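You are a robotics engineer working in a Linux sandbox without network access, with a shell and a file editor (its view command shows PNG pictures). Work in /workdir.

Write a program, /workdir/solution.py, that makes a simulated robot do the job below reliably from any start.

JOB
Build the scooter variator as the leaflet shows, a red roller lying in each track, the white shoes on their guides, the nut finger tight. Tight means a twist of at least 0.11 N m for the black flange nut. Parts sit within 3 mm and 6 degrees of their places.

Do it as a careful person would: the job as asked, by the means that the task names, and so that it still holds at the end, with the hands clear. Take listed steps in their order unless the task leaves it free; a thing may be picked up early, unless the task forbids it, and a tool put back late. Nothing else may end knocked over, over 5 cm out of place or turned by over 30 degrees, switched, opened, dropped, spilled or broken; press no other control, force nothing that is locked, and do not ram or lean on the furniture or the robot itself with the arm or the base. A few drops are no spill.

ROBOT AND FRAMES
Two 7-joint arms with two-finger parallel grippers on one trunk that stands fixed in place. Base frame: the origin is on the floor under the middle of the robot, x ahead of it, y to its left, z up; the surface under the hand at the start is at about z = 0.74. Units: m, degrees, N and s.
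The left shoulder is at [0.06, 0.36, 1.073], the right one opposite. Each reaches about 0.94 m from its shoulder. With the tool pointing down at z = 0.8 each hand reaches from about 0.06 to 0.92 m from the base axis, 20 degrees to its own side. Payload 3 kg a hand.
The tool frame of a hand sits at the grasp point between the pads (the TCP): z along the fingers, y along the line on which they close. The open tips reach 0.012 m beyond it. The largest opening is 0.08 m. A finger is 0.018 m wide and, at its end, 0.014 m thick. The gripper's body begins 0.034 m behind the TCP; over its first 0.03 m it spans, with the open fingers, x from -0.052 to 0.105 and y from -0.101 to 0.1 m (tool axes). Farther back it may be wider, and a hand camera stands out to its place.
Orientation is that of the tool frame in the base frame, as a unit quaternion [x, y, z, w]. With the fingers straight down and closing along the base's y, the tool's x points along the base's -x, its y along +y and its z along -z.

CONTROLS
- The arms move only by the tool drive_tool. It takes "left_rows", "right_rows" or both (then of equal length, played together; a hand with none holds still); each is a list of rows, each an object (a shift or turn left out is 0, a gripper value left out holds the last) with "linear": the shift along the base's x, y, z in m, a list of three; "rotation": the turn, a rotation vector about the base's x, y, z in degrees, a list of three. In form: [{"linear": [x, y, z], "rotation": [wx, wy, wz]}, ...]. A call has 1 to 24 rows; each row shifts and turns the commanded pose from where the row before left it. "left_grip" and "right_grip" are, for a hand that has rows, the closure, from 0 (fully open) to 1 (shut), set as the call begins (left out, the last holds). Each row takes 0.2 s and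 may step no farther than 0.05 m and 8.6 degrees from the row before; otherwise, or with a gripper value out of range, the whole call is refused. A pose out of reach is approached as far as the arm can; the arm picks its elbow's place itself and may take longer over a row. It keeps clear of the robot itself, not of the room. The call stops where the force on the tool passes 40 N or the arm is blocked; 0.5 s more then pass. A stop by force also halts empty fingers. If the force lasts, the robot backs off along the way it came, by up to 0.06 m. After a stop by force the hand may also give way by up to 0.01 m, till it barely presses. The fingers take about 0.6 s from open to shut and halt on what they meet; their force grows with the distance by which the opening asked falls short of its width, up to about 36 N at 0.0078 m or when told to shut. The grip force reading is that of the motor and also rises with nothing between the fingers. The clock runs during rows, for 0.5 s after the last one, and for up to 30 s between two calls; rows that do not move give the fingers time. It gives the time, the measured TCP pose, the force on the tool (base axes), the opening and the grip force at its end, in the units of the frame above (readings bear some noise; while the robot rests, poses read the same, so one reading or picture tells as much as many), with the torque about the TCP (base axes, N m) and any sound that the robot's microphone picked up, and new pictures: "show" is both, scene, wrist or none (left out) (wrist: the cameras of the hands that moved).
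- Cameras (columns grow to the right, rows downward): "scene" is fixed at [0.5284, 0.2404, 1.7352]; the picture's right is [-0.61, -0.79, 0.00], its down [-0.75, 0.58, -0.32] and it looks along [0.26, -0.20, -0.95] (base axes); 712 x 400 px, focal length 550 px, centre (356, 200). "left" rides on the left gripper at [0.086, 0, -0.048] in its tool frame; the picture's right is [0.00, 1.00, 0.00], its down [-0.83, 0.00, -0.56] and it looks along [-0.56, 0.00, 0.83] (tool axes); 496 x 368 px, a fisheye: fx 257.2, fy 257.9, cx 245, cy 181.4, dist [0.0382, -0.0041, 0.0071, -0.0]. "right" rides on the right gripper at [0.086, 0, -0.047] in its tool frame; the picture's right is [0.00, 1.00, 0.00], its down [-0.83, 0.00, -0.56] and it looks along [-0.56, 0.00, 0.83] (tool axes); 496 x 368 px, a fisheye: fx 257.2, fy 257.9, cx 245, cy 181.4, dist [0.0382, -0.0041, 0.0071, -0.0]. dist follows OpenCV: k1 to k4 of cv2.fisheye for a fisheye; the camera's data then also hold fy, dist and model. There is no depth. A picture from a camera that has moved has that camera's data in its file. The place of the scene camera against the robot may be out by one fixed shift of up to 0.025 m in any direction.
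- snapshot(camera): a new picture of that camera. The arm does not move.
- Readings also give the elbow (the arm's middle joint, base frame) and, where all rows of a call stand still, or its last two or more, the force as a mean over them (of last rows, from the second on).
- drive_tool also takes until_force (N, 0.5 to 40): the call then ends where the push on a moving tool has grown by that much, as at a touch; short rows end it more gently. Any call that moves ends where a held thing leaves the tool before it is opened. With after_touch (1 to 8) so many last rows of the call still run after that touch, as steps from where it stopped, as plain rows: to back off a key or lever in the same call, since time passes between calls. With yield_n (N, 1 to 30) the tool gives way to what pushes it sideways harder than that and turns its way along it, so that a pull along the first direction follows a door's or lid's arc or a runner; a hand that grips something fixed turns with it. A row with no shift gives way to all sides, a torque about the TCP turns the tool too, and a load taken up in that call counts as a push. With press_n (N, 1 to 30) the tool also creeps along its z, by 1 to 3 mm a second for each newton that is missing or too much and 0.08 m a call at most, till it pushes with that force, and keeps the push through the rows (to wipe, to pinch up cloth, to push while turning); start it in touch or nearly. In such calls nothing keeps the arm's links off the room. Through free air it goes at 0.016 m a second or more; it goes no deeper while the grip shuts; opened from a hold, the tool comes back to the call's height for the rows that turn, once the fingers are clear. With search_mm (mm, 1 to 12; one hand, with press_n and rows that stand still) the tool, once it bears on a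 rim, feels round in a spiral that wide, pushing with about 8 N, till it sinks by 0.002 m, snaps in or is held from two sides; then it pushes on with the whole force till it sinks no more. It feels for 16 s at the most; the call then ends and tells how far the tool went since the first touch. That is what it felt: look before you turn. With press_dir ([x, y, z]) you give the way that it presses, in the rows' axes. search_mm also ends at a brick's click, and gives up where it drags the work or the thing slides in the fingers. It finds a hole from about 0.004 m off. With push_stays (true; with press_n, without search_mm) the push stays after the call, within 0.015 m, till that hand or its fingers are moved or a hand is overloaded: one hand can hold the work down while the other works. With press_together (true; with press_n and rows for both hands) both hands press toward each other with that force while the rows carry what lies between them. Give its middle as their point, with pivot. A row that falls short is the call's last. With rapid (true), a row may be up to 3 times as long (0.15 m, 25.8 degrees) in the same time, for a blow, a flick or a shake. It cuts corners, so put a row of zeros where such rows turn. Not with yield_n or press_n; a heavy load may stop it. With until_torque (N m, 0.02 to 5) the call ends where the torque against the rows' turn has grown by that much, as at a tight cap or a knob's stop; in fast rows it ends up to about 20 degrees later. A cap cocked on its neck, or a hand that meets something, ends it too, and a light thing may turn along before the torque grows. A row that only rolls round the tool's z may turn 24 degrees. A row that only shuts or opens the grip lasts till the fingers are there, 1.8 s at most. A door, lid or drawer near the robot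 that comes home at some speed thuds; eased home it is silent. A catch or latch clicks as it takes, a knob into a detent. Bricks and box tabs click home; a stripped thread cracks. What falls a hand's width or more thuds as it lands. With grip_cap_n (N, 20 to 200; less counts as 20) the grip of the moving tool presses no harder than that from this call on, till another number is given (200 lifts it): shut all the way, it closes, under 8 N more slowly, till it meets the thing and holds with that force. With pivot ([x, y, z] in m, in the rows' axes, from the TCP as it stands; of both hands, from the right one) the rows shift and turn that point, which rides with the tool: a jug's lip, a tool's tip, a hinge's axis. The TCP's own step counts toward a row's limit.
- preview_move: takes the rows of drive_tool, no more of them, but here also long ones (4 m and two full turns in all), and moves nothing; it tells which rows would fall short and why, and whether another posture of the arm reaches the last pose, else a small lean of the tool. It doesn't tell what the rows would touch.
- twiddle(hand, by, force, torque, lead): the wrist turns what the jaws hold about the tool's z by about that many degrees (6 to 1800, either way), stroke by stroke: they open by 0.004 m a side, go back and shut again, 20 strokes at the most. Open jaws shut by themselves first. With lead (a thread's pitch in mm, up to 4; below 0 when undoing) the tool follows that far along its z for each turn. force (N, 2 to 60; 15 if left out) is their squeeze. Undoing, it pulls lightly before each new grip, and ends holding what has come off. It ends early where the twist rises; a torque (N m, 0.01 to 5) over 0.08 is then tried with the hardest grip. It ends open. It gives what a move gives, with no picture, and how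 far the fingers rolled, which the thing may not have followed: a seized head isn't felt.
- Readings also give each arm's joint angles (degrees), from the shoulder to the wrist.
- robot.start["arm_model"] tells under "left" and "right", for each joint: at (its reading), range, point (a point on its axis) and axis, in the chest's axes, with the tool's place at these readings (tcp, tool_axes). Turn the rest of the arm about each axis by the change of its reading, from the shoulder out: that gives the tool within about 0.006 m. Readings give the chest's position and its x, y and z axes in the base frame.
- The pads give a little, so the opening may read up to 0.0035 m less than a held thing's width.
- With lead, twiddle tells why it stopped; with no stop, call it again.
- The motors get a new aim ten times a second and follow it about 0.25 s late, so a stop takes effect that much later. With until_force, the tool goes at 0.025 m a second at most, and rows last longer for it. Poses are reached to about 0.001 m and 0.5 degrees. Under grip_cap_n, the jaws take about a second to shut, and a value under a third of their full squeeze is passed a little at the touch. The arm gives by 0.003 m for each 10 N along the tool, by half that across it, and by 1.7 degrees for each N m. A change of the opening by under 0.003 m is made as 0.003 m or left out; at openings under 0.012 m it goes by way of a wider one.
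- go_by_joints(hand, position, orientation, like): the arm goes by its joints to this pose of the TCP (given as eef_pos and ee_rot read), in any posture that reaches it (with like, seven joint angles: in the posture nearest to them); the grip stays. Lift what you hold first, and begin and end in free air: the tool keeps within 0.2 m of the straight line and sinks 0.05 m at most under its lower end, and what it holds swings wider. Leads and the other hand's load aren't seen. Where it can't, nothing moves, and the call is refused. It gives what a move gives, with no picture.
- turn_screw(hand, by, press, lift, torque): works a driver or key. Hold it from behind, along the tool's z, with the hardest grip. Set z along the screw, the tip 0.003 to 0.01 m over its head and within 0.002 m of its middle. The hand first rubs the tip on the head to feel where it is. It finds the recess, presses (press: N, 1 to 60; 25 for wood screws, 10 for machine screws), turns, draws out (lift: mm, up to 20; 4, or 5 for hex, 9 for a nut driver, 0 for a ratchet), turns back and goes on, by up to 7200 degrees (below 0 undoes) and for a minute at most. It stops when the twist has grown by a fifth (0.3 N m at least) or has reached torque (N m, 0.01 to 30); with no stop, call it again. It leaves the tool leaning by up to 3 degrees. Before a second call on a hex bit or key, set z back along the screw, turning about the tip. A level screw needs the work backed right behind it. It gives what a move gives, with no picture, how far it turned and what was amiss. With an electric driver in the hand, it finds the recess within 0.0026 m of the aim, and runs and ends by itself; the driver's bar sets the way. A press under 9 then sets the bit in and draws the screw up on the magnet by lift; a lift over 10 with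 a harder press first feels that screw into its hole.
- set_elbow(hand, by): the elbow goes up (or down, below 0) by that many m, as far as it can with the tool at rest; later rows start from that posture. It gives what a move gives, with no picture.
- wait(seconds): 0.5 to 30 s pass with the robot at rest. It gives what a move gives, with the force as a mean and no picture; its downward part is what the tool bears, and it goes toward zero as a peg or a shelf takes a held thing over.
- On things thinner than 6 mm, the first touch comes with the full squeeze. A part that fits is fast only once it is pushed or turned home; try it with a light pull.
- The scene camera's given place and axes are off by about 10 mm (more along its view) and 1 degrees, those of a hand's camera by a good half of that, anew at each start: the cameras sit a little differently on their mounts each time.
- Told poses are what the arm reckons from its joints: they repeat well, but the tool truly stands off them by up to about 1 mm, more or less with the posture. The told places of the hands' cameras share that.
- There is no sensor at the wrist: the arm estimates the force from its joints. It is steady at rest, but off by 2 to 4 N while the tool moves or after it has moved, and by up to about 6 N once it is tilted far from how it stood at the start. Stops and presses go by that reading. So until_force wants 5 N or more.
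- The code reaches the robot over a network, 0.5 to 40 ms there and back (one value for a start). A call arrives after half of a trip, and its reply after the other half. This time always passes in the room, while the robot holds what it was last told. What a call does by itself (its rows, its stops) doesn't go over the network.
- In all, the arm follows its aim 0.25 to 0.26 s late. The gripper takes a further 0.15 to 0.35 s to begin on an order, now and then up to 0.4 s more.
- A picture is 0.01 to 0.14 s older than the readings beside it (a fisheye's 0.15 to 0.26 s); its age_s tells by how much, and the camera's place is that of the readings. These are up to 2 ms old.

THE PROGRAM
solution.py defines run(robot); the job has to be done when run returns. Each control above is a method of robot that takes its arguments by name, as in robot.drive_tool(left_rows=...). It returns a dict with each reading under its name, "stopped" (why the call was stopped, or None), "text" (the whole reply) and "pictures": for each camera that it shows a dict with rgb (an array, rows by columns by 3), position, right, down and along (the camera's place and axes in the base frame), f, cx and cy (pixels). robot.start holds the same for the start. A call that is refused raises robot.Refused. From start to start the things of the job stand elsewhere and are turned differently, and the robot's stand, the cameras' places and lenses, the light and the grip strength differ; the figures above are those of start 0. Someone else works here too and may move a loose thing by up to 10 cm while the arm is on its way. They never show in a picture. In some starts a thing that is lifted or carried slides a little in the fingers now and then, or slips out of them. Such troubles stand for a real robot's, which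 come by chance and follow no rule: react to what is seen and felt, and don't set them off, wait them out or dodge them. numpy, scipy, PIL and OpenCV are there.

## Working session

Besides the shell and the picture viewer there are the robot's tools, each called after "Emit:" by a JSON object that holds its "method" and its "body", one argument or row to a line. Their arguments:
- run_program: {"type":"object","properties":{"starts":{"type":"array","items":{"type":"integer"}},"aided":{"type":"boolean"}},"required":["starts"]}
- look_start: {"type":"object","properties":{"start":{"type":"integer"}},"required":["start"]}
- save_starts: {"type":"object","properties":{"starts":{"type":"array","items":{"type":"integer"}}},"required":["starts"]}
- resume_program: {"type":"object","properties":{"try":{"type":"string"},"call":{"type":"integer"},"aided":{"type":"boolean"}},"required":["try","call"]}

Start 0 reads:
clock: 0.0
left_eef_pos: [0.5448, 0.2991, 1.0883]
left_ee_rot: [0.001, 1.0, 0.0, 0.0]
left_force: [0.0, 0.0, 0.0]
left_moment: [0.0, 0.0, 0.0]
left_gripper_width: 0.0799
left_gripper_force: 0.1
left_joint angles: [3.3, -10.8, 3.7, 128.1, 0.7, 62.7, 6.5]
left_elbow: [0.081, 0.3532, 1.399]
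right_eef_pos: [0.5502, -0.1115, 1.0765]
right_ee_rot: [-0.001, 1.0, -0.001, 0.002]
right_force: [0.0, 0.0, 0.0]
right_moment: [0.0, 0.0, 0.0]
right_gripper_width: 0.0799
right_gripper_force: 0.0
right_joint angles: [19.0, 0.0, 7.9, 117.7, -0.2, 62.1, 26.9]
right_elbow: [0.1341, -0.3229, 1.3889]
chest position: [0.0, -0.0001, 1.073]
chest axes: [[1.0, 0.0, 0.0], [0.0, 1.0, 0.0], [0.0, 0.0, 1.0]]
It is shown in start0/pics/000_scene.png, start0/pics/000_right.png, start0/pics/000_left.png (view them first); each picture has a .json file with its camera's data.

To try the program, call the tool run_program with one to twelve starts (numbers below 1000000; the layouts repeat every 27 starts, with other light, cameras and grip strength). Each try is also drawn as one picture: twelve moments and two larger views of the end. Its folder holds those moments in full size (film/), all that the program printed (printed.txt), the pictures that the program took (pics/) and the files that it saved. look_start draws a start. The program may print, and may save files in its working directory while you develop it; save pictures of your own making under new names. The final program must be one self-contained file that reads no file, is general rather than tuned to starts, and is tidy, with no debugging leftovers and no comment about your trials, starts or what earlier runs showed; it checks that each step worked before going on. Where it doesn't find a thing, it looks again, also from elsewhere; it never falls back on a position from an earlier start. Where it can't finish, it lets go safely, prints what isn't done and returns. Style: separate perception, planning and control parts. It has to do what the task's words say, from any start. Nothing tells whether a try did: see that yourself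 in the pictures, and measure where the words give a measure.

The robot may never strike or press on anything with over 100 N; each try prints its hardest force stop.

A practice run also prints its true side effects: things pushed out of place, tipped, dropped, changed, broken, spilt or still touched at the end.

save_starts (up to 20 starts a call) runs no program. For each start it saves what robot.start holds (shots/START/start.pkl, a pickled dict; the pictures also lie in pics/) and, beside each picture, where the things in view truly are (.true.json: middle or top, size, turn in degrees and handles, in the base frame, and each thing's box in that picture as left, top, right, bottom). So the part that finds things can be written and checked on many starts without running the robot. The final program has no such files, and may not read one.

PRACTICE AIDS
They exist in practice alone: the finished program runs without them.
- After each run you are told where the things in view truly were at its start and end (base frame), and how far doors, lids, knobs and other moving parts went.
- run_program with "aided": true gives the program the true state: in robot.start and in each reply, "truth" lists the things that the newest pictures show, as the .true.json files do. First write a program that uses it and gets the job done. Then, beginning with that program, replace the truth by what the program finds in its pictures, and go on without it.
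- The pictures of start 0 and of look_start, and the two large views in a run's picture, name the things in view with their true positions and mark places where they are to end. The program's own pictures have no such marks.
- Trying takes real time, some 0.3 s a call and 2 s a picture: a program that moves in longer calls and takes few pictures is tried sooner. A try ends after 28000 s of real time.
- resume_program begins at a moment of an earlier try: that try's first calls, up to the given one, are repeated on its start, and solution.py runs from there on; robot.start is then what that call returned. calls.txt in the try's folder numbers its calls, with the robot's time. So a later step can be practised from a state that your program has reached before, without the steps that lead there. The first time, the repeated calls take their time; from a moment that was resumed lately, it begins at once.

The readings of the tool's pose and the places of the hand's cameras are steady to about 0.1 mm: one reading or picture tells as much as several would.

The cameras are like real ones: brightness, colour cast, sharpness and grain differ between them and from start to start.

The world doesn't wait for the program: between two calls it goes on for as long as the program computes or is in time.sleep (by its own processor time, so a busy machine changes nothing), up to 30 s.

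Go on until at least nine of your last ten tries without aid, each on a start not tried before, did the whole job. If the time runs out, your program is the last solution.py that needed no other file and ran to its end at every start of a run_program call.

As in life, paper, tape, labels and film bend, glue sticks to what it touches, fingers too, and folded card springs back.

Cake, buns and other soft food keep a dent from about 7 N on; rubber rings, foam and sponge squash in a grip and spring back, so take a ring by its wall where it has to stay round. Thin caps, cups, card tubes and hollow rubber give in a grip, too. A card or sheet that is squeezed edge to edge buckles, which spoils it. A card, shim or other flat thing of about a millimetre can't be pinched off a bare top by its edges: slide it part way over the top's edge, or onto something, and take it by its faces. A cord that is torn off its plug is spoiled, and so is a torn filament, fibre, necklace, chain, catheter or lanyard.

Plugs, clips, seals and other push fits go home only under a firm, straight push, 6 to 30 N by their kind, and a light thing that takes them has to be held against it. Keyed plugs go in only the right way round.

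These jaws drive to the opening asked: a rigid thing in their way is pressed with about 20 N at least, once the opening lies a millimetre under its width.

```bash
cd /workdir; ls -laR . | head -50; cat start0/pics/*.json
```

```text
.:
total 16
drwxr-xr-x  4 agent agent 4096 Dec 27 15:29 .
drwxr-xr-x 22 root  root  4096 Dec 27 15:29 ..
drwxr-xr-x  2 agent agent 4096 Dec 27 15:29 pics
drwxr-xr-x  3 agent agent 4096 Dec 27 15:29 start0

./pics:
total 8
drwxr-xr-x 2 agent agent 4096 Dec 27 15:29 .
drwxr-xr-x 4 agent agent 4096 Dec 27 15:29 ..

./start0:
total 12
drwxr-xr-x 3 agent agent 4096 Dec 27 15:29 .
drwxr-xr-x 4 agent agent 4096 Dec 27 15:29 ..
drwxr-xr-x 2 agent agent 4096 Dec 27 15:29 pics

./start0/pics:
total 972
drwxr-xr-x 2 agent agent   4096 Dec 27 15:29 .
drwxr-xr-x 3 agent agent   4096 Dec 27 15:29 ..
-rw-r--r-- 1 agent agent    270 Jan  1  1970 000_left.json
-rw-r--r-- 1 agent agent 227410 Jan  1  1970 000_left.png
-rw-r--r-- 1 agent agent    272 Jan  1  1970 000_right.json
-rw-r--r-- 1 agent agent 287353 Jan  1  1970 000_right.png
-rw-r--r-- 1 agent agent    199 Jan  1  1970 000_scene.json
-rw-r--r-- 1 agent agent 453073 Jan  1  1970 000_scene.png
{"position": [0.4588, 0.2988, 1.1362], "right": [0.0026, 1.0, 0.0011], "down": [0.8272, -0.0028, 0.5619], "along": [0.5619, -0.0006, -0.8272], "f": 257.2, "cx": 245.0, "cy": 181.4, "fy": 257.9, "dist": [0.0382, -0.0041, 0.0071, -0.0], "model": "fisheye", "age_s": 0.218}{"position": [0.4641, -0.1117, 1.1229], "right": [-0.0003, 1.0, -0.0015], "down": [0.8248, 0.0011, 0.5655], "along": [0.5655, -0.0011, -0.8248], "f": 257.2, "cx": 245.0, "cy": 181.4, "fy": 257.9, "dist": [0.0382, -0.0041, 0.0071, -0.0], "model": "fisheye", "age_s": 0.193}{"position": [0.5284, 0.2404, 1.7352], "right": [-0.6096, -0.7927, 0.0], "down":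 [-0.7499, 0.5766, -0.3244], "along": [0.2571, -0.1977, -0.9459], "f": 549.5, "cx": 356.0, "cy": 200.0, "age_s": 0.056}
```

View /workdir/start0/pics/000_scene.png

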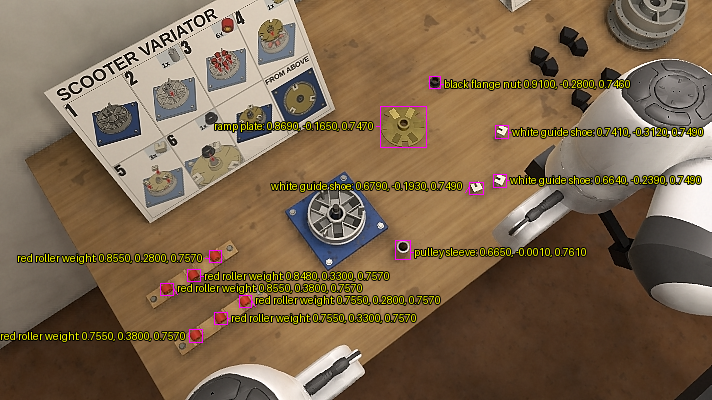

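View /workdir/start0/pics/000_right.png

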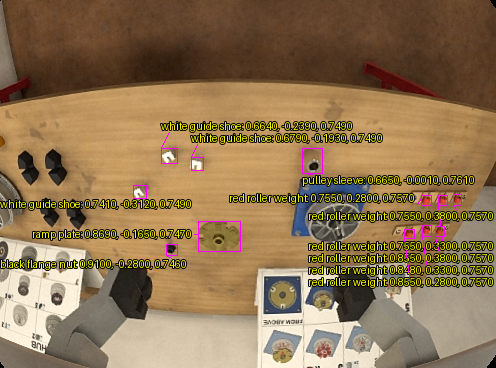

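View /workdir/start0/pics/000_left.png

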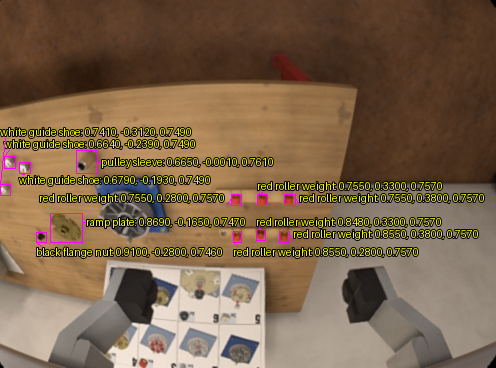

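Emit:
{"method": "save_starts", "body": {
  "starts": [0,1,2,3,4,5,6,7,8,9,10,11,12,13]
}}

```text
shots/0: start.pkl, pics/000_scene.true.json, pics/000_right.true.json, pics/000_left.true.json
shots/1: start.pkl, pics/000_scene.true.json, pics/000_right.true.json, pics/000_left.true.json
shots/2: start.pkl, pics/000_scene.true.json, pics/000_right.true.json, pics/000_left.true.json
shots/3: start.pkl, pics/000_scene.true.json, pics/000_right.true.json, pics/000_left.true.json
shots/4: start.pkl, pics/000_scene.true.json, pics/000_right.true.json, pics/000_left.true.json
shots/5: start.pkl, pics/000_scene.true.json, pics/000_right.true.json, pics/000_left.true.json
shots/6: start.pkl, pics/000_scene.true.json, pics/000_right.true.json, pics/000_left.true.json
shots/7: start.pkl, pics/000_scene.true.json, pics/000_right.true.json, pics/000_left.true.json
shots/8: start.pkl, pics/000_scene.true.json, pics/000_right.true.json, pics/000_left.true.json
shots/9: start.pkl, pics/000_scene.true.json, pics/000_right.true.json, pics/000_left.true.json
shots/10: start.pkl, pics/000_scene.true.json, pics/000_right.true.json, pics/000_left.true.json
shots/11: start.pkl, pics/000_scene.true.json, pics/000_right.true.json, pics/000_left.true.json
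shots/12: start.pkl, pics/000_scene.true.json, pics/000_right.true.json, pics/000_left.true.json
shots/13: start.pkl, pics/000_scene.true.json, pics/000_right.true.json, pics/000_left.true.json
```

Emit:
{"method": "look_start", "body": {
  "start": 1
}}

```text
clock: 0.0
left_eef_pos: [0.5454, 0.2379, 1.088]
left_ee_rot: [-0.002, 1.0, 0.001, 0.002]
left_force: [0.0, 0.0, 0.0]
left_moment: [0.0, 0.0, 0.0]
left_gripper_width: 0.08
left_gripper_force: 0.0
left_joint angles: [7.5, -8.9, 6.4, 126.2, 1.0, 62.5, 13.5]
left_elbow: [0.0909, 0.3472, 1.398]
right_eef_pos: [0.5898, -0.1577, 1.0491]
right_ee_rot: [0.0, 1.0, 0.0, 0.0]
right_force: [0.0, 0.0, 0.0]
right_moment: [0.0, 0.0, 0.0]
right_gripper_width: 0.08
right_gripper_force: 0.1
right_joint angles: [15.9, 4.5, 5.1, 116.3, -0.5, 59.2, 21.2]
right_elbow: [0.161, -0.3239, 1.3819]
chest position: [-0.0001, -0.0, 1.0731]
chest axes: [[1.0, 0.0, 0.0], [0.0, 1.0, 0.0], [0.0, 0.0, 1.0]]
pictures: runs/002_start1/pics/000_scene.png, runs/002_start1/pics/000_right.png, runs/002_start1/pics/000_left.png
```

```bash
cd /workdir; cat shots/0/pics/000_scene.true.json; echo; python3 -c "
import pickle
d=pickle.load(open('shots/0/start.pkl','rb'))
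for k,v in d.items():
    if k!='pictures': print(k,':',v)
print({k:{kk:(vv if kk!='rgb' else vv.shape) for kk,vv in v.items()} for k,v in d['pictures'].items()})
"; nproc; free -g; python3 -c "import cv2,scipy,numpy;print(cv2.__version__,scipy.__version__,numpy.__version__)"; pip list 2>/dev/null
```

```text
{"time_s": 0.0, "things": [{"name": "pulley sleeve", "centre": [0.665, -0.001, 0.761], "size": [0.024, 0.024, 0.042], "yaw": -65.0, "tilt": 0, "foot_top_z": [0.74, 0.782], "box": [395, 240, 410, 259]}, {"name": "ramp plate", "centre": [0.869, -0.165, 0.747], "size": [0.092, 0.092, 0.015], "yaw": -63.0, "tilt": 0, "foot_top_z": [0.74, 0.755], "box": [380, 106, 426, 147]}, {"name": "red roller weight", "centre": [0.755, 0.38, 0.757], "size": [0.018, 0.014, 0.018], "yaw": -90.0, "tilt": 0, "foot_top_z": [0.748, 0.766], "box": [189, 329, 202, 342]}, {"name": "red roller weight", "centre": [0.755, 0.33, 0.757], "size": [0.018, 0.014, 0.018], "yaw": -90.0, "tilt": 0, "foot_top_z": [0.748, 0.766], "box": [214, 312, 227, 324]}, {"name": "red roller weight", "centre": [0.755, 0.28, 0.757], "size": [0.018, 0.014, 0.018], "yaw": -90.0, "tilt": 0, "foot_top_z": [0.748, 0.766], "box": [239, 295, 251, 307]}, {"name": "red roller weight", "centre": [0.855, 0.38, 0.757], "size": [0.018, 0.014, 0.018], "yaw": -90.0, "tilt": 0, "foot_top_z": [0.748, 0.766], "box": [160, 283, 173, 295]}, {"name": "red roller weight", "centre": [0.848, 0.33, 0.757], "size": [0.018, 0.014, 0.018], "yaw": -90.0, "tilt": 42, "foot_top_z": [0.744, 0.77], "box": [187, 269, 200, 281]}, {"name": "red roller weight", "centre": [0.855, 0.28, 0.757], "size": [0.018, 0.014, 0.018], "yaw": -90.0, "tilt": 0, "foot_top_z": [0.748, 0.766], "box": [209, 250, 221, 262]}, {"name": "white guide shoe", "centre": [0.679,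 -0.193, 0.749], "size": [0.016, 0.018, 0.018], "yaw": -14.0, "tilt": 0, "foot_top_z": [0.74, 0.758], "box": [469, 182, 483, 194]}, {"name": "white guide shoe", "centre": [0.664, -0.239, 0.749], "size": [0.016, 0.018, 0.018], "yaw": 26.0, "tilt": 0, "foot_top_z": [0.74, 0.758], "box": [493, 174, 506, 187]}, {"name": "white guide shoe", "centre": [0.741, -0.312, 0.749], "size": [0.016, 0.018, 0.018], "yaw": 25.0, "tilt": 0, "foot_top_z": [0.74, 0.758], "box": [495, 125, 508, 138]}, {"name": "black flange nut", "centre": [0.91, -0.28, 0.746], "size": [0.024, 0.024, 0.013], "yaw": -77.0, "tilt": 0, "foot_top_z": [0.74, 0.753], "box": [429, 76, 440, 88]}]}
stopped : None
text : clock: 0.0
left_eef_pos: [0.5448, 0.2991, 1.0883]
left_ee_rot: [0.001, 1.0, 0.0, 0.0]
left_force: [0.0, 0.0, 0.0]
left_moment: [0.0, 0.0, 0.0]
left_gripper_width: 0.0799
left_gripper_force: 0.1
left_joint angles: [3.3, -10.8, 3.7, 128.1, 0.7, 62.7, 6.5]
left_elbow: [0.081, 0.3532, 1.399]
right_eef_pos: [0.5502, -0.1115, 1.0765]
right_ee_rot: [-0.001, 1.0, -0.001, 0.002]
right_force: [0.0, 0.0, 0.0]
right_moment: [0.0, 0.0, 0.0]
right_gripper_width: 0.0799
right_gripper_force: 0.0
right_joint angles: [19.0, 0.0, 7.9, 117.7, -0.2, 62.1, 26.9]
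right_elbow: [0.1341, -0.3229, 1.3889]
chest position: [0.0, -0.0001, 1.073]
chest axes: [[1.0, 0.0, 0.0], [0.0, 1.0, 0.0], [0.0, 0.0, 1.0]]
clock : 0.0
left_eef_pos : [0.5448, 0.2991, 1.0883]
left_ee_rot : [0.001, 1.0, 0.0, 0.0]
left_force : [0.0, 0.0, 0.0]
left_moment : [0.0, 0.0, 0.0]
left_gripper_width : 0.0799
left_gripper_force : 0.1
left_joint angles : [3.3, -10.8, 3.7, 128.1, 0.7, 62.7, 6.5]
left_elbow : [0.081, 0.3532, 1.399]
right_eef_pos : [0.5502, -0.1115, 1.0765]
right_ee_rot : [-0.001, 1.0, -0.001, 0.002]
right_force : [0.0, 0.0, 0.0]
right_moment : [0.0, 0.0, 0.0]
right_gripper_width : 0.0799
right_gripper_force : 0.0
right_joint angles : [19.0, 0.0, 7.9, 117.7, -0.2, 62.1, 26.9]
right_elbow : [0.1341, -0.3229, 1.3889]
chest position : [0.0, -0.0001, 1.073]
chest axes : [[1.0, 0.0, 0.0], [0.0, 1.0, 0.0], [0.0, 0.0, 1.0]]
arm_model : {'left': {'at': [3.33, -10.78, 3.66, 128.14, 0.74, 62.66, 6.52], 'range': [[-164.0, 164.0], [-99.0, 99.0], [-164.0, 164.0], [6.0, 174.0], [-164.0, 164.0], [-33.0, 179.0], [-209.0, 119.0]], 'point': [[0.06, 0.36, 0.0], [0.06, 0.36, 0.0], [0.001, 0.3634, 0.3104], [0.0814, 0.3535, 0.3258], [0.4577, 0.309, 0.2225], [0.4577, 0.309, 0.2225], [0.5451, 0.299, 0.1154]], 'axis': [[0.0, 0.0, -1.0], [0.0582, 0.9983, 0.0], [0.1867, -0.0109, -0.9824], [0.1206, 0.9926, 0.0119], [-0.8821, 0.1017, 0.4599], [0.1147, 0.9934, 0.0005], [0.0006, -0.0006, 1.0]], 'slides': [False, False, False, False, False, False, False], 'tcp': [0.545, 0.299, 0.0154], 'tool_axes': [[-1.0, 0.0011, 0.0006], [0.0011, 1.0, 0.0006], [-0.0006, 0.0006, -1.0]]}, 'right': {'at': [19.04, 0.03, 7.91, 117.72, -0.23, 62.09, 26.94], 'range': [[-164.0, 164.0], [-99.0, 99.0], [-164.0, 164.0], [6.0, 174.0], [-164.0, 164.0], [-33.0, 179.0], [-209.0, 119.0]], 'point': [[0.06, -0.36, 0.0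], [0.06, -0.36, 0.0], [0.0601, -0.36, 0.316], [0.1337, -0.3226, 0.316], [0.4709, -0.1512, 0.2102], [0.4709, -0.1512, 0.2102], [0.5497, -0.1114, 0.1034]], 'axis': [[0.0, 0.0, 1.0], [-0.3262, 0.9453, 0.0], [0.0005, 0.0002, 1.0], [-0.4531, 0.8915, 0.0001], [0.7889, 0.401, -0.4656], [-0.4547, 0.8906, -0.0034], [0.004, -0.0018, -1.0]], 'slides': [False, False, False, False, False, False, False], 'tcp': [0.5501, -0.1115, 0.0034], 'tool_axes': [[-1.0, -0.0019, -0.004], [-0.0019, 1.0, -0.0018], [0.004, -0.0018, -1.0]]}}
{'scene': {'position': array([0.5284, 0.2404, 1.7352]), 'right': array([-0.6096, -0.7927,  0.    ]), 'down': array([-0.7499,  0.5766, -0.3244]), 'along': array([ 0.2571, -0.1977, -0.9459]), 'f': 549.5, 'cx': 356.0, 'cy': 200.0, 'age_s': 0.056, 'rgb': (400, 712, 3)}, 'right': {'position': array([ 0.4641, -0.1117,  1.1229]), 'right': array([-3.0e-04,  1.0e+00, -1.5e-03]), 'down': array([0.8248, 0.0011, 0.5655]), 'along': array([ 0.5655, -0.0011, -0.8248]), 'f': 257.2, 'cx': 245.0, 'cy': 181.4, 'fy': 257.9, 'dist': array([ 0.0382, -0.0041,  0.0071, -0.    ]), 'model': 'fisheye', 'age_s': 0.193, 'rgb': (368, 496, 3)}, 'left': {'position': array([0.4588, 0.2988, 1.1362]), 'right': array([0.0026, 1.    , 0.0011]), 'down': array([ 0.8272, -0.0028,  0.5619]), 'along': array([ 5.619e-01, -6.000e-04, -8.272e-01]), 'f': 257.2, 'cx': 245.0, 'cy': 181.4, 'fy': 257.9, 'dist': array([ 0.0382, -0.0041,  0.0071, -0.    ]), 'model': 'fisheye', 'age_s': 0.218, 'rgb': (368, 496, 3)}}
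2
               total        used        free      shared  buff/cache   available
Mem:               3           0           3           0           0           3
Swap:              0           0           0
4.12.0 1.16.1 2.3.5
```

View /workdir/runs/002_start1/pics/000_scene.png

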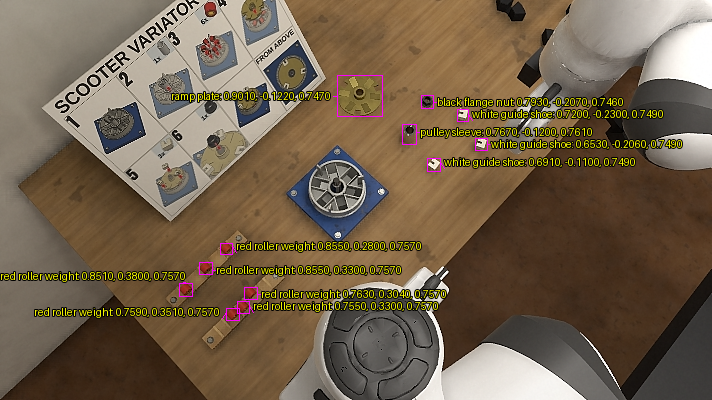

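```bash
cd /workdir; mkdir -p tmp; python3 -c "
import pickle,json,numpy as np
from PIL import Image
ims=[]
for s in range(14):
    d=pickle.load(open(f'shots/{s}/start.pkl','rb'))
    ims.append(d['pictures']['scene']['rgb'])
    t={}
    for c in ['scene','left','right']:
        for th in json.load(open(f'shots/{s}/pics/000_{c}.true.json'))['things']:
            t[(th['name'],tuple(th['centre']))]=th
    print(s, d['left_eef_pos'], d['right_eef_pos'], d['pictures']['scene']['position'])
    for k,th in t.items(): print('   ',th['name'],th['centre'],th['size'],th['yaw'],th['tilt'])
for i in range(0,12,6):
    m=np.vstack([np.hstack(ims[i+j:i+j+2]) for j in range(0,6,2)])
    Image.fromarray(m).save(f'tmp/m{i}.png')
"
```

```text
0 [0.5448, 0.2991, 1.0883] [0.5502, -0.1115, 1.0765] [0.5284 0.2404 1.7352]
    pulley sleeve [0.665, -0.001, 0.761] [0.024, 0.024, 0.042] -65.0 0
    ramp plate [0.869, -0.165, 0.747] [0.092, 0.092, 0.015] -63.0 0
    red roller weight [0.755, 0.38, 0.757] [0.018, 0.014, 0.018] -90.0 0
    red roller weight [0.755, 0.33, 0.757] [0.018, 0.014, 0.018] -90.0 0
    red roller weight [0.755, 0.28, 0.757] [0.018, 0.014, 0.018] -90.0 0
    red roller weight [0.855, 0.38, 0.757] [0.018, 0.014, 0.018] -90.0 0
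    red roller weight [0.848, 0.33, 0.757] [0.018, 0.014, 0.018] -90.0 42
    red roller weight [0.855, 0.28, 0.757] [0.018, 0.014, 0.018] -90.0 0
    white guide shoe [0.679, -0.193, 0.749] [0.016, 0.018, 0.018] -14.0 0
    white guide shoe [0.664, -0.239, 0.749] [0.016, 0.018, 0.018] 26.0 0
    white guide shoe [0.741, -0.312, 0.749] [0.016, 0.018, 0.018] 25.0 0
    black flange nut [0.91, -0.28, 0.746] [0.024, 0.024, 0.013] -77.0 0
1 [0.5454, 0.2379, 1.088] [0.5898, -0.1577, 1.0491] [0.5631 0.254  1.715 ]
    pulley sleeve [0.767, -0.12, 0.761] [0.024, 0.024, 0.042] -127.0 0
    ramp plate [0.901, -0.122, 0.747] [0.092, 0.092, 0.015] -83.0 0
    red roller weight [0.759, 0.351, 0.757] [0.018, 0.014, 0.018] 90.0 121
    red roller weight [0.755, 0.33, 0.757] [0.018, 0.014, 0.018] -90.0 1
    red roller weight [0.763, 0.304, 0.757] [0.018, 0.014, 0.018] -90.0 17
    red roller weight [0.851, 0.38, 0.757] [0.018, 0.014, 0.018] -90.0 87
    red roller weight [0.855, 0.33, 0.757] [0.018, 0.014, 0.018] -90.0 0
    red roller weight [0.855, 0.28, 0.757] [0.018, 0.014, 0.018] -90.0 0
    white guide shoe [0.691, -0.11, 0.749] [0.016, 0.018, 0.018] 5.0 0
    white guide shoe [0.72, -0.23, 0.749] [0.016, 0.018, 0.018] 28.0 0
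    white guide shoe [0.653, -0.206, 0.749] [0.016, 0.018, 0.018] 24.0 0
    black flange nut [0.793, -0.207, 0.746] [0.024, 0.024, 0.013] -92.0 0
2 [0.5721, 0.3921, 1.038] [0.5424, -0.1799, 1.0389] [0.5503 0.2321 1.7541]
    pulley sleeve [0.683, -0.128, 0.761] [0.024, 0.024, 0.042] -104.0 0
    ramp plate [0.828, -0.126, 0.747] [0.092, 0.092, 0.015] -90.0 0
    red roller weight [0.755, 0.38, 0.757] [0.018, 0.014, 0.018] -90.0 0
    red roller weight [0.755, 0.33, 0.757] [0.018, 0.014, 0.018] -90.0 0
    red roller weight [0.754, 0.28, 0.757] [0.018, 0.014, 0.018] -90.0 43
    red roller weight [0.855, 0.38, 0.757] [0.018, 0.014, 0.018] -90.0 0
    red roller weight [0.857, 0.33, 0.757] [0.018, 0.014, 0.018] -90.0 49
    red roller weight [0.857, 0.287, 0.757] [0.018, 0.014, 0.018] -87.0 0
    white guide shoe [0.711, -0.201, 0.749] [0.016, 0.018, 0.018] 17.0 0
    white guide shoe [0.745, -0.123, 0.749] [0.016, 0.018, 0.018] -2.0 0
    white guide shoe [0.769, -0.292, 0.749] [0.016, 0.018, 0.018] 3.0 0
    black flange nut [0.712, -0.263, 0.746] [0.024, 0.024, 0.013] -102.0 0
    black damper rubber [0.685, -0.492, 0.754] [0.031, 0.074, 0.028] -90.0 0
3 [0.4605, 0.2714, 1.0493] [0.5447, -0.1026, 1.0797] [0.5325 0.0697 1.743 ]
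    pulley sleeve [0.68, -0.001, 0.761] [0.024, 0.024, 0.042] -67.0 0
    ramp plate [0.831, -0.164, 0.747] [0.092, 0.092, 0.015] -87.0 0
    red roller weight [0.755, 0.38, 0.757] [0.018, 0.014, 0.018] -90.0 0
    red roller weight [0.755, 0.33, 0.757] [0.018, 0.014, 0.018] -90.0 0
    red roller weight [0.755, 0.28, 0.757] [0.018, 0.014, 0.018] -90.0 0
    red roller weight [0.854, 0.38, 0.757] [0.018, 0.014, 0.018] -90.0 39
    red roller weight [0.855, 0.33, 0.757] [0.018, 0.014, 0.018] -90.0 0
    red roller weight [0.855, 0.28, 0.757] [0.018, 0.014, 0.018] -90.0 0
    white guide shoe [0.706, -0.107, 0.749] [0.016, 0.018, 0.018] -3.0 0
    white guide shoe [0.7, -0.232, 0.749] [0.016, 0.018, 0.018] -10.0 0
    white guide shoe [0.656, -0.162, 0.749] [0.016, 0.018, 0.018] 1.0 0
    black flange nut [0.916, -0.199, 0.746] [0.024, 0.024, 0.013] -82.0 0
4 [0.5574, 0.361, 1.073] [0.6761, -0.1177, 1.0445] [0.4572 0.258  1.7504]
    pulley sleeve [0.616, 0.034, 0.761] [0.024, 0.024, 0.042] -83.0 0
    ramp plate [0.869, -0.152, 0.747] [0.092, 0.092, 0.015] -75.0 0
    red roller weight [0.755, 0.38, 0.757] [0.018, 0.014, 0.018] -90.0 0
    red roller weight [0.755, 0.33, 0.757] [0.018, 0.014, 0.018] -90.0 0
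    red roller weight [0.755, 0.28, 0.757] [0.018, 0.014, 0.018] -90.0 0
    red roller weight [0.855, 0.38, 0.757] [0.018, 0.014, 0.018] -90.0 0
    red roller weight [0.855, 0.33, 0.757] [0.018, 0.014, 0.018] -90.0 0
    red roller weight [0.856, 0.28, 0.757] [0.018, 0.014, 0.018] -90.0 53
    white guide shoe [0.74, -0.063, 0.749] [0.016, 0.018, 0.018] 2.0 0
    white guide shoe [0.656, -0.118, 0.749] [0.016, 0.018, 0.018] 26.0 0
    white guide shoe [0.625, -0.274, 0.749] [0.016, 0.018, 0.018] 10.0 0
    black flange nut [0.762, -0.312, 0.746] [0.024, 0.024, 0.013] -68.0 0
5 [0.5084, 0.3366, 1.1064] [0.4955, -0.1939, 1.0159] [0.2953 0.688  1.191 ]
    pulley sleeve [0.693, -0.102, 0.761] [0.024, 0.024, 0.042] -64.0 0
    ramp plate [0.854, -0.076, 0.747] [0.092, 0.092, 0.015] -82.0 0
    red roller weight [0.755, 0.38, 0.757] [0.018, 0.014, 0.018] -90.0 0
    red roller weight [0.755, 0.33, 0.757] [0.018, 0.014, 0.018] -90.0 0
    red roller weight [0.755, 0.28, 0.757] [0.018, 0.014, 0.018] -90.0 0
    red roller weight [0.855, 0.38, 0.757] [0.018, 0.014, 0.018] -90.0 0
    red roller weight [0.855, 0.33, 0.757] [0.018, 0.014, 0.018] -90.0 0
    red roller weight [0.855, 0.28, 0.757] [0.018, 0.014, 0.018] -90.0 0
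    white guide shoe [0.624, -0.149, 0.749] [0.016, 0.018, 0.018] -34.0 0
    white guide shoe [0.716, -0.169, 0.749] [0.016, 0.018, 0.018] 36.0 0
    white guide shoe [0.781, -0.238, 0.749] [0.016, 0.018, 0.018] 27.0 0
    black flange nut [0.831, -0.276, 0.746] [0.024, 0.024, 0.013] -92.0 0
    black damper rubber [0.685, -0.492, 0.754] [0.031, 0.074, 0.028] -90.0 0
6 [0.6334, 0.2804, 1.1088] [0.5902, -0.1529, 1.0723] [0.1477 0.5604 1.1658]
    pulley sleeve [0.702, -0.082, 0.761] [0.024, 0.024, 0.042] -79.0 0
    ramp plate [0.852, -0.157, 0.747] [0.092, 0.092, 0.015] -79.0 0
    red roller weight [0.755, 0.38, 0.757] [0.018, 0.014, 0.018] -90.0 0
    red roller weight [0.755, 0.33, 0.757] [0.018, 0.014, 0.018] -90.0 0
    red roller weight [0.755, 0.28, 0.757] [0.018, 0.014, 0.018] -90.0 0
    red roller weight [0.855, 0.38, 0.757] [0.018, 0.014, 0.018] -90.0 0
    red roller weight [0.855, 0.33, 0.757] [0.018, 0.014, 0.018] -90.0 0
    red roller weight [0.849, 0.28, 0.757] [0.018, 0.014, 0.018] -90.0 40
    white guide shoe [0.63, -0.117, 0.749] [0.016, 0.018, 0.018] -34.0 0
    white guide shoe [0.794, -0.247, 0.749] [0.016, 0.018, 0.018] -22.0 0
    white guide shoe [0.707, -0.269, 0.749] [0.016, 0.018, 0.018] -17.0 0
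    black flange nut [0.878, -0.264, 0.746] [0.024, 0.024, 0.013] -64.0 0
7 [0.4967, 0.2965, 1.0478] [0.6185, -0.1416, 1.0845] [0.4739 0.2215 1.7614]
    pulley sleeve [0.606, 0.015, 0.761] [0.024, 0.024, 0.042] -70.0 0
    ramp plate [0.836, -0.17, 0.747] [0.092, 0.092, 0.015] -71.0 0
    red roller weight [0.757, 0.38, 0.757] [0.018, 0.014, 0.018] -90.0 43
    red roller weight [0.75, 0.33, 0.757] [0.018, 0.014, 0.018] -90.0 39
    red roller weight [0.755, 0.28, 0.757] [0.018, 0.014, 0.018] -90.0 0
    red roller weight [0.855, 0.38, 0.757] [0.018, 0.014, 0.018] -90.0 0
    red roller weight [0.855, 0.33, 0.757] [0.018, 0.014, 0.018] -90.0 0
    red roller weight [0.855, 0.28, 0.757] [0.018, 0.014, 0.018] -90.0 0
    white guide shoe [0.679, -0.2, 0.749] [0.016, 0.018, 0.018] -19.0 0
    white guide shoe [0.68, -0.135, 0.749] [0.016, 0.018, 0.018] 13.0 0
    white guide shoe [0.863, -0.302, 0.749] [0.016, 0.018, 0.018] 31.0 0
    black flange nut [0.8, -0.29, 0.746] [0.024, 0.024, 0.013] -96.0 0
8 [0.5342, 0.3419, 1.0919] [0.5252, -0.0991, 1.0891] [0.4425 0.1284 1.7203]
    pulley sleeve [0.762, -0.104, 0.761] [0.024, 0.024, 0.042] -114.0 0
    ramp plate [0.854, -0.09, 0.747] [0.092, 0.092, 0.015] -72.0 0
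    red roller weight [0.755, 0.38, 0.757] [0.018, 0.014, 0.018] -90.0 0
    red roller weight [0.757, 0.33, 0.757] [0.018, 0.014, 0.018] -90.0 34
    red roller weight [0.755, 0.28, 0.757] [0.018, 0.014, 0.018] -90.0 0
    red roller weight [0.855, 0.38, 0.757] [0.018, 0.014, 0.018] -90.0 0
    red roller weight [0.855, 0.33, 0.757] [0.018, 0.014, 0.018] -90.0 0
    red roller weight [0.855, 0.28, 0.757] [0.018, 0.014, 0.018] -90.0 0
    white guide shoe [0.755, -0.145, 0.749] [0.016, 0.018, 0.018] 3.0 0
    white guide shoe [0.677, -0.125, 0.749] [0.016, 0.018, 0.018] -27.0 0
    white guide shoe [0.684, -0.183, 0.749] [0.016, 0.018, 0.018] 22.0 0
    black flange nut [0.873, -0.266, 0.746] [0.024, 0.024, 0.013] -65.0 0
9 [0.4804, 0.2619, 1.0819] [0.5671, -0.1295, 1.0559] [0.5369 0.1167 1.7542]
    pulley sleeve [0.662, -0.08, 0.761] [0.024, 0.024, 0.042] -66.0 0
    ramp plate [0.838, -0.074, 0.747] [0.092, 0.092, 0.015] -93.0 0
    red roller weight [0.755, 0.38, 0.757] [0.018, 0.014, 0.018] -90.0 0
    red roller weight [0.749, 0.306, 0.757] [0.018, 0.014, 0.018] -90.0 14
    red roller weight [0.755, 0.28, 0.757] [0.018, 0.014, 0.018] -90.0 0
    red roller weight [0.853, 0.358, 0.757] [0.018, 0.014, 0.018] -90.0 34
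    red roller weight [0.855, 0.33, 0.757] [0.018, 0.014, 0.018] -90.0 0
    red roller weight [0.855, 0.28, 0.757] [0.018, 0.014, 0.018] -90.0 0
    white guide shoe [0.891, -0.186, 0.749] [0.016, 0.018, 0.018] -5.0 0
    white guide shoe [0.649, -0.201, 0.749] [0.016, 0.018, 0.018] 13.0 0
    white guide shoe [0.77, -0.168, 0.749] [0.016, 0.018, 0.018] -23.0 0
    black flange nut [0.812, -0.278, 0.746] [0.024, 0.024, 0.013] -117.0 0
10 [0.4479, 0.3143, 1.0583] [0.5314, -0.1903, 1.0274] [0.4775 0.6426 1.5446]
    pulley sleeve [0.673, 0.036, 0.761] [0.024, 0.024, 0.042] -57.0 0
    ramp plate [0.898, -0.089, 0.747] [0.092, 0.092, 0.015] -125.0 0
    red roller weight [0.755, 0.38, 0.757] [0.018, 0.014, 0.018] -90.0 0
    red roller weight [0.765, 0.354, 0.757] [0.018, 0.014, 0.018] -88.0 24
    red roller weight [0.755, 0.28, 0.757] [0.018, 0.014, 0.018] -90.0 0
    red roller weight [0.858, 0.38, 0.757] [0.018, 0.014, 0.018] -90.0 48
    red roller weight [0.855, 0.33, 0.757] [0.018, 0.014, 0.018] -90.0 0
    red roller weight [0.855, 0.28, 0.757] [0.018, 0.014, 0.018] -90.0 0
    white guide shoe [0.657, -0.073, 0.749] [0.016, 0.018, 0.018] -7.0 0
    white guide shoe [0.662, -0.209, 0.749] [0.016, 0.018, 0.018] 31.0 0
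    white guide shoe [0.673, -0.15, 0.749] [0.016, 0.018, 0.018] -29.0 0
    black flange nut [0.716, -0.18, 0.746] [0.024, 0.024, 0.013] -107.0 0
    black damper rubber [0.685, -0.492, 0.754] [0.031, 0.074, 0.028] -90.0 0
11 [0.5456, 0.3682, 1.0845] [0.6307, -0.2146, 1.037] [0.6958 0.6829 1.5127]
    pulley sleeve [0.656, -0.046, 0.761] [0.024, 0.024, 0.042] -60.0 0
    ramp plate [0.831, -0.108, 0.747] [0.092, 0.092, 0.015] -80.0 0
    red roller weight [0.755, 0.38, 0.757] [0.018, 0.014, 0.018] -90.0 0
    red roller weight [0.747, 0.33, 0.757] [0.018, 0.014, 0.018] -91.0 47
    red roller weight [0.755, 0.28, 0.757] [0.018, 0.014, 0.018] -90.0 0
    red roller weight [0.855, 0.38, 0.757] [0.018, 0.014, 0.018] -90.0 0
    red roller weight [0.855, 0.33, 0.757] [0.018, 0.014, 0.018] -90.0 0
    red roller weight [0.855, 0.28, 0.757] [0.018, 0.014, 0.018] -90.0 0
    white guide shoe [0.746, -0.162, 0.749] [0.016, 0.018, 0.018] 25.0 0
    white guide shoe [0.823, -0.194, 0.749] [0.016, 0.018, 0.018] 22.0 0
    white guide shoe [0.689, -0.29, 0.749] [0.016, 0.018, 0.018] 5.0 0
    black flange nut [0.898, -0.203, 0.746] [0.024, 0.024, 0.013] -91.0 0
    black damper rubber [0.685, -0.492, 0.754] [0.031, 0.074, 0.028] -90.0 0
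    black damper rubber [0.81, -0.492, 0.754] [0.031, 0.074, 0.028] -90.0 0
12 [0.4759, 0.3326, 1.0228] [0.499, -0.1955, 1.0616] [0.5758 0.0213 1.7376]
    pulley sleeve [0.703, -0.114, 0.761] [0.024, 0.024, 0.042] -114.0 0
    ramp plate [0.893, -0.172, 0.747] [0.092, 0.092, 0.015] -75.0 0
    red roller weight [0.755, 0.38, 0.757] [0.018, 0.014, 0.018] -90.0 0
    red roller weight [0.757, 0.33, 0.757] [0.018, 0.014, 0.018] -90.0 46
    red roller weight [0.755, 0.28, 0.757] [0.018, 0.014, 0.018] -90.0 0
    red roller weight [0.855, 0.38, 0.757] [0.018, 0.014, 0.018] -90.0 0
    red roller weight [0.855, 0.33, 0.757] [0.018, 0.014, 0.018] -90.0 0
    red roller weight [0.855, 0.28, 0.757] [0.018, 0.014, 0.018] -90.0 0
    white guide shoe [0.768, -0.071, 0.749] [0.016, 0.018, 0.018] 7.0 0
    white guide shoe [0.705, -0.174, 0.749] [0.016, 0.018, 0.018] 18.0 0
    white guide shoe [0.845, -0.288, 0.749] [0.016, 0.018, 0.018] -13.0 0
    black flange nut [0.806, -0.177, 0.746] [0.024, 0.024, 0.013] -85.0 0
13 [0.5004, 0.2985, 1.0751] [0.5197, -0.1908, 1.0639] [0.3999 0.2074 1.7035]
    pulley sleeve [0.705, -0.043, 0.761] [0.024, 0.024, 0.042] -81.0 0
    ramp plate [0.849, -0.114, 0.747] [0.092, 0.092, 0.015] -81.0 0
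    red roller weight [0.754, 0.38, 0.757] [0.018, 0.014, 0.018] -90.0 29
    red roller weight [0.755, 0.299, 0.757] [0.018, 0.014, 0.018] -91.0 50
    red roller weight [0.755, 0.28, 0.757] [0.018, 0.014, 0.018] -90.0 0
    red roller weight [0.853, 0.38, 0.757] [0.018, 0.014, 0.018] -90.0 50
    red roller weight [0.85, 0.33, 0.757] [0.018, 0.014, 0.018] -90.0 44
    red roller weight [0.855, 0.28, 0.757] [0.018, 0.014, 0.018] -90.0 0
    white guide shoe [0.668, -0.151, 0.749] [0.016, 0.018, 0.018] -3.0 0
    white guide shoe [0.745, -0.141, 0.749] [0.016, 0.018, 0.018] 18.0 0
    white guide shoe [0.717, -0.224, 0.749] [0.016, 0.018, 0.018] -3.0 0
    black flange nut [0.898, -0.253, 0.746] [0.024, 0.024, 0.013] -97.0 0
```

View /workdir/tmp/m0.png

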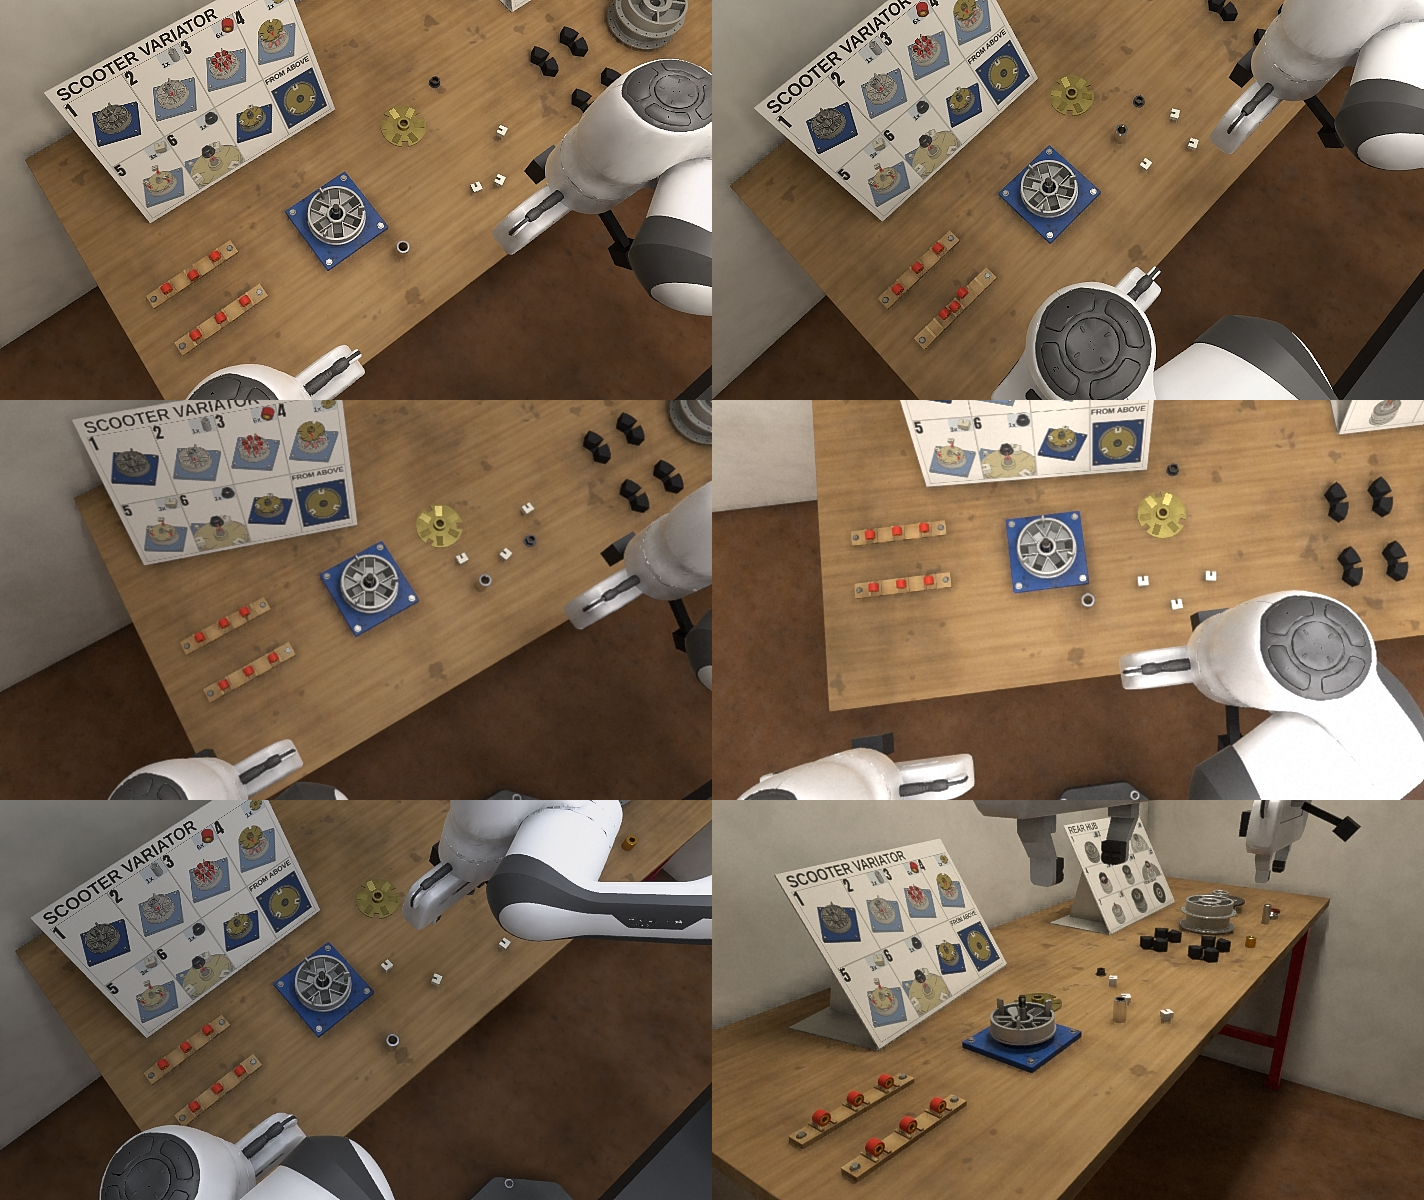

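View /workdir/tmp/m6.png

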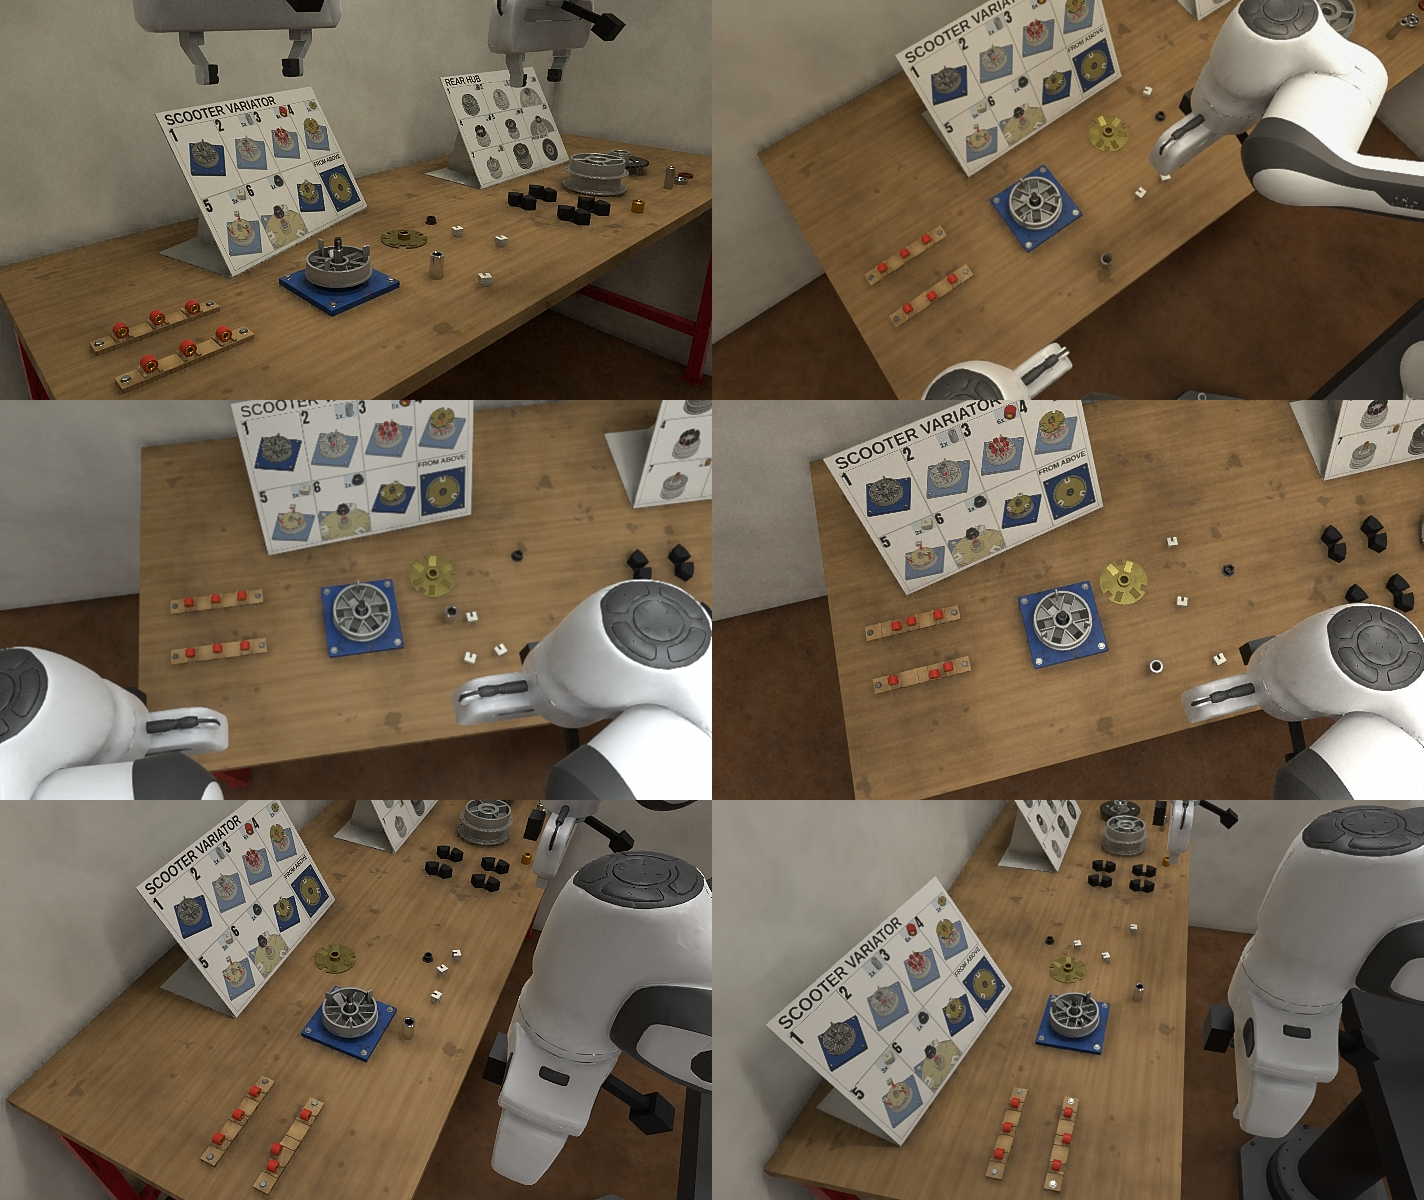

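```bash
cd /workdir; cat > solution.py <<'EOF'
import numpy as np, pickle, os
from scipy.spatial.transform import Rotation as Rot
DOWN = np.diag([-1.0, 1.0, -1.0])
def Rz(a): return Rot.from_euler('z', a, degrees=True).as_matrix()
def Ry(a): return Rot.from_euler('y', a, degrees=True).as_matrix()
class Arm:
    def __init__(s, robot, side):
        s.robot, s.side, s.last = robot, side, robot.start
    @property
    def p(s): return np.array(s.last[s.side+'_eef_pos'])
    @property
    def R(s): return Rot.from_quat(s.last[s.side+'_ee_rot']).as_matrix()
    def move(s, p, R=None, grip=None, step=0.045, **kw):
        R = s.R if R is None else R
        d = np.array(p) - s.p
        w = Rot.from_matrix(R @ s.R.T).as_rotvec(degrees=True)
        n = int(max(1, np.ceil(np.linalg.norm(d)/step), np.ceil(np.linalg.norm(w)/8)))
        rows = [dict(linear=(d/n).tolist(), rotation=(w/n).tolist()) for _ in range(n)]
        if grip is not None: kw[s.side+'_grip'] = grip
        while rows:
            s.last = s.robot.drive_tool(**{s.side+'_rows': rows[:24]}, **kw)
            rows = rows[24:]
        print(s.side, 'to', np.round(p,4), 'got', s.p, s.last['stopped'], s.last['clock'], s.last[s.side+'_joint angles'])
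    def snap(s, name):
        s.robot.wait(seconds=0.5)
        r = s.robot.snapshot(camera=s.side)
        pickle.dump(dict(pic=r['pictures'][s.side], p=s.p, R=s.R, truth=r.get('truth')), open(name+'.pkl','wb'))
        return r
    def look(s, target, dist, yaw=0, pitch=0, name='x'):
        R = Rz(yaw) @ Ry(pitch) @ DOWN
        cam = np.array(target) - R @ np.array([-0.56,0,0.83]) * dist
        s.move(cam - R @ np.array([0.086,0,-0.048]), R)
        return s.snap(name)
def run(robot):
    print(os.getcwd(), [a for a in dir(robot) if not a.startswith('_')])
    L, R = Arm(robot,'left'), Arm(robot,'right')
    R.move([0.5,-0.35,1.05])
    r = L.look([1.0,0.2,0.86],0.30,0,-20,'leaf0')
    print(r['text'], r.keys())
    for i,(y,z,x) in enumerate([(0.31,0.91,1.03),(0.2,0.91,1.03),(0.1,0.91,1.03),(0.31,0.81,0.97),(0.2,0.81,0.97),(0.1,0.81,0.97)]):
        L.look([x,y,z],0.19,0,-15,'leaf%d'%(i+1))
    L.move([0.7,0.1,0.95],DOWN)
    c=[0.775,0.085,0.78]
    L.move([c[0],c[1],0.86],DOWN); L.snap('pul0')
    L.move([c[0]+0.05,c[1],0.84],DOWN); L.snap('pul1')
    L.look(c,0.17,0,25,'pul2')
    L.look(c,0.2,-50,-15,'pul3')
    L.move([0.7,0.33,0.95],DOWN)
    L.move([0.77,0.33,0.81],DOWN); L.snap('rol0')
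    L.move([0.755,0.33,0.80],Rz(-80)@DOWN); L.snap('rol1')
    L.move([0.55,0.35,1.0],DOWN)
    R.move([0.7,-0.2,0.9],DOWN)
    R.move([0.69,-0.21,0.79],DOWN); R.snap('shoe0')
    R.move([0.73,-0.21,0.79],DOWN); R.snap('shoe1')
    R.move([0.88,-0.165,0.80],DOWN); R.snap('plate0')
    R.move([0.92,-0.165,0.80],DOWN); R.snap('plate1')
    R.move([0.91,-0.28,0.78],DOWN); R.snap('nut0')
    R.move([0.8,-0.1,0.9],DOWN)
    R.move([0.665,-0.001,0.81],DOWN); R.snap('sleeve0')
    R.move([0.6,-0.2,1.0],DOWN)
EOF
```

```text
(no output)
```

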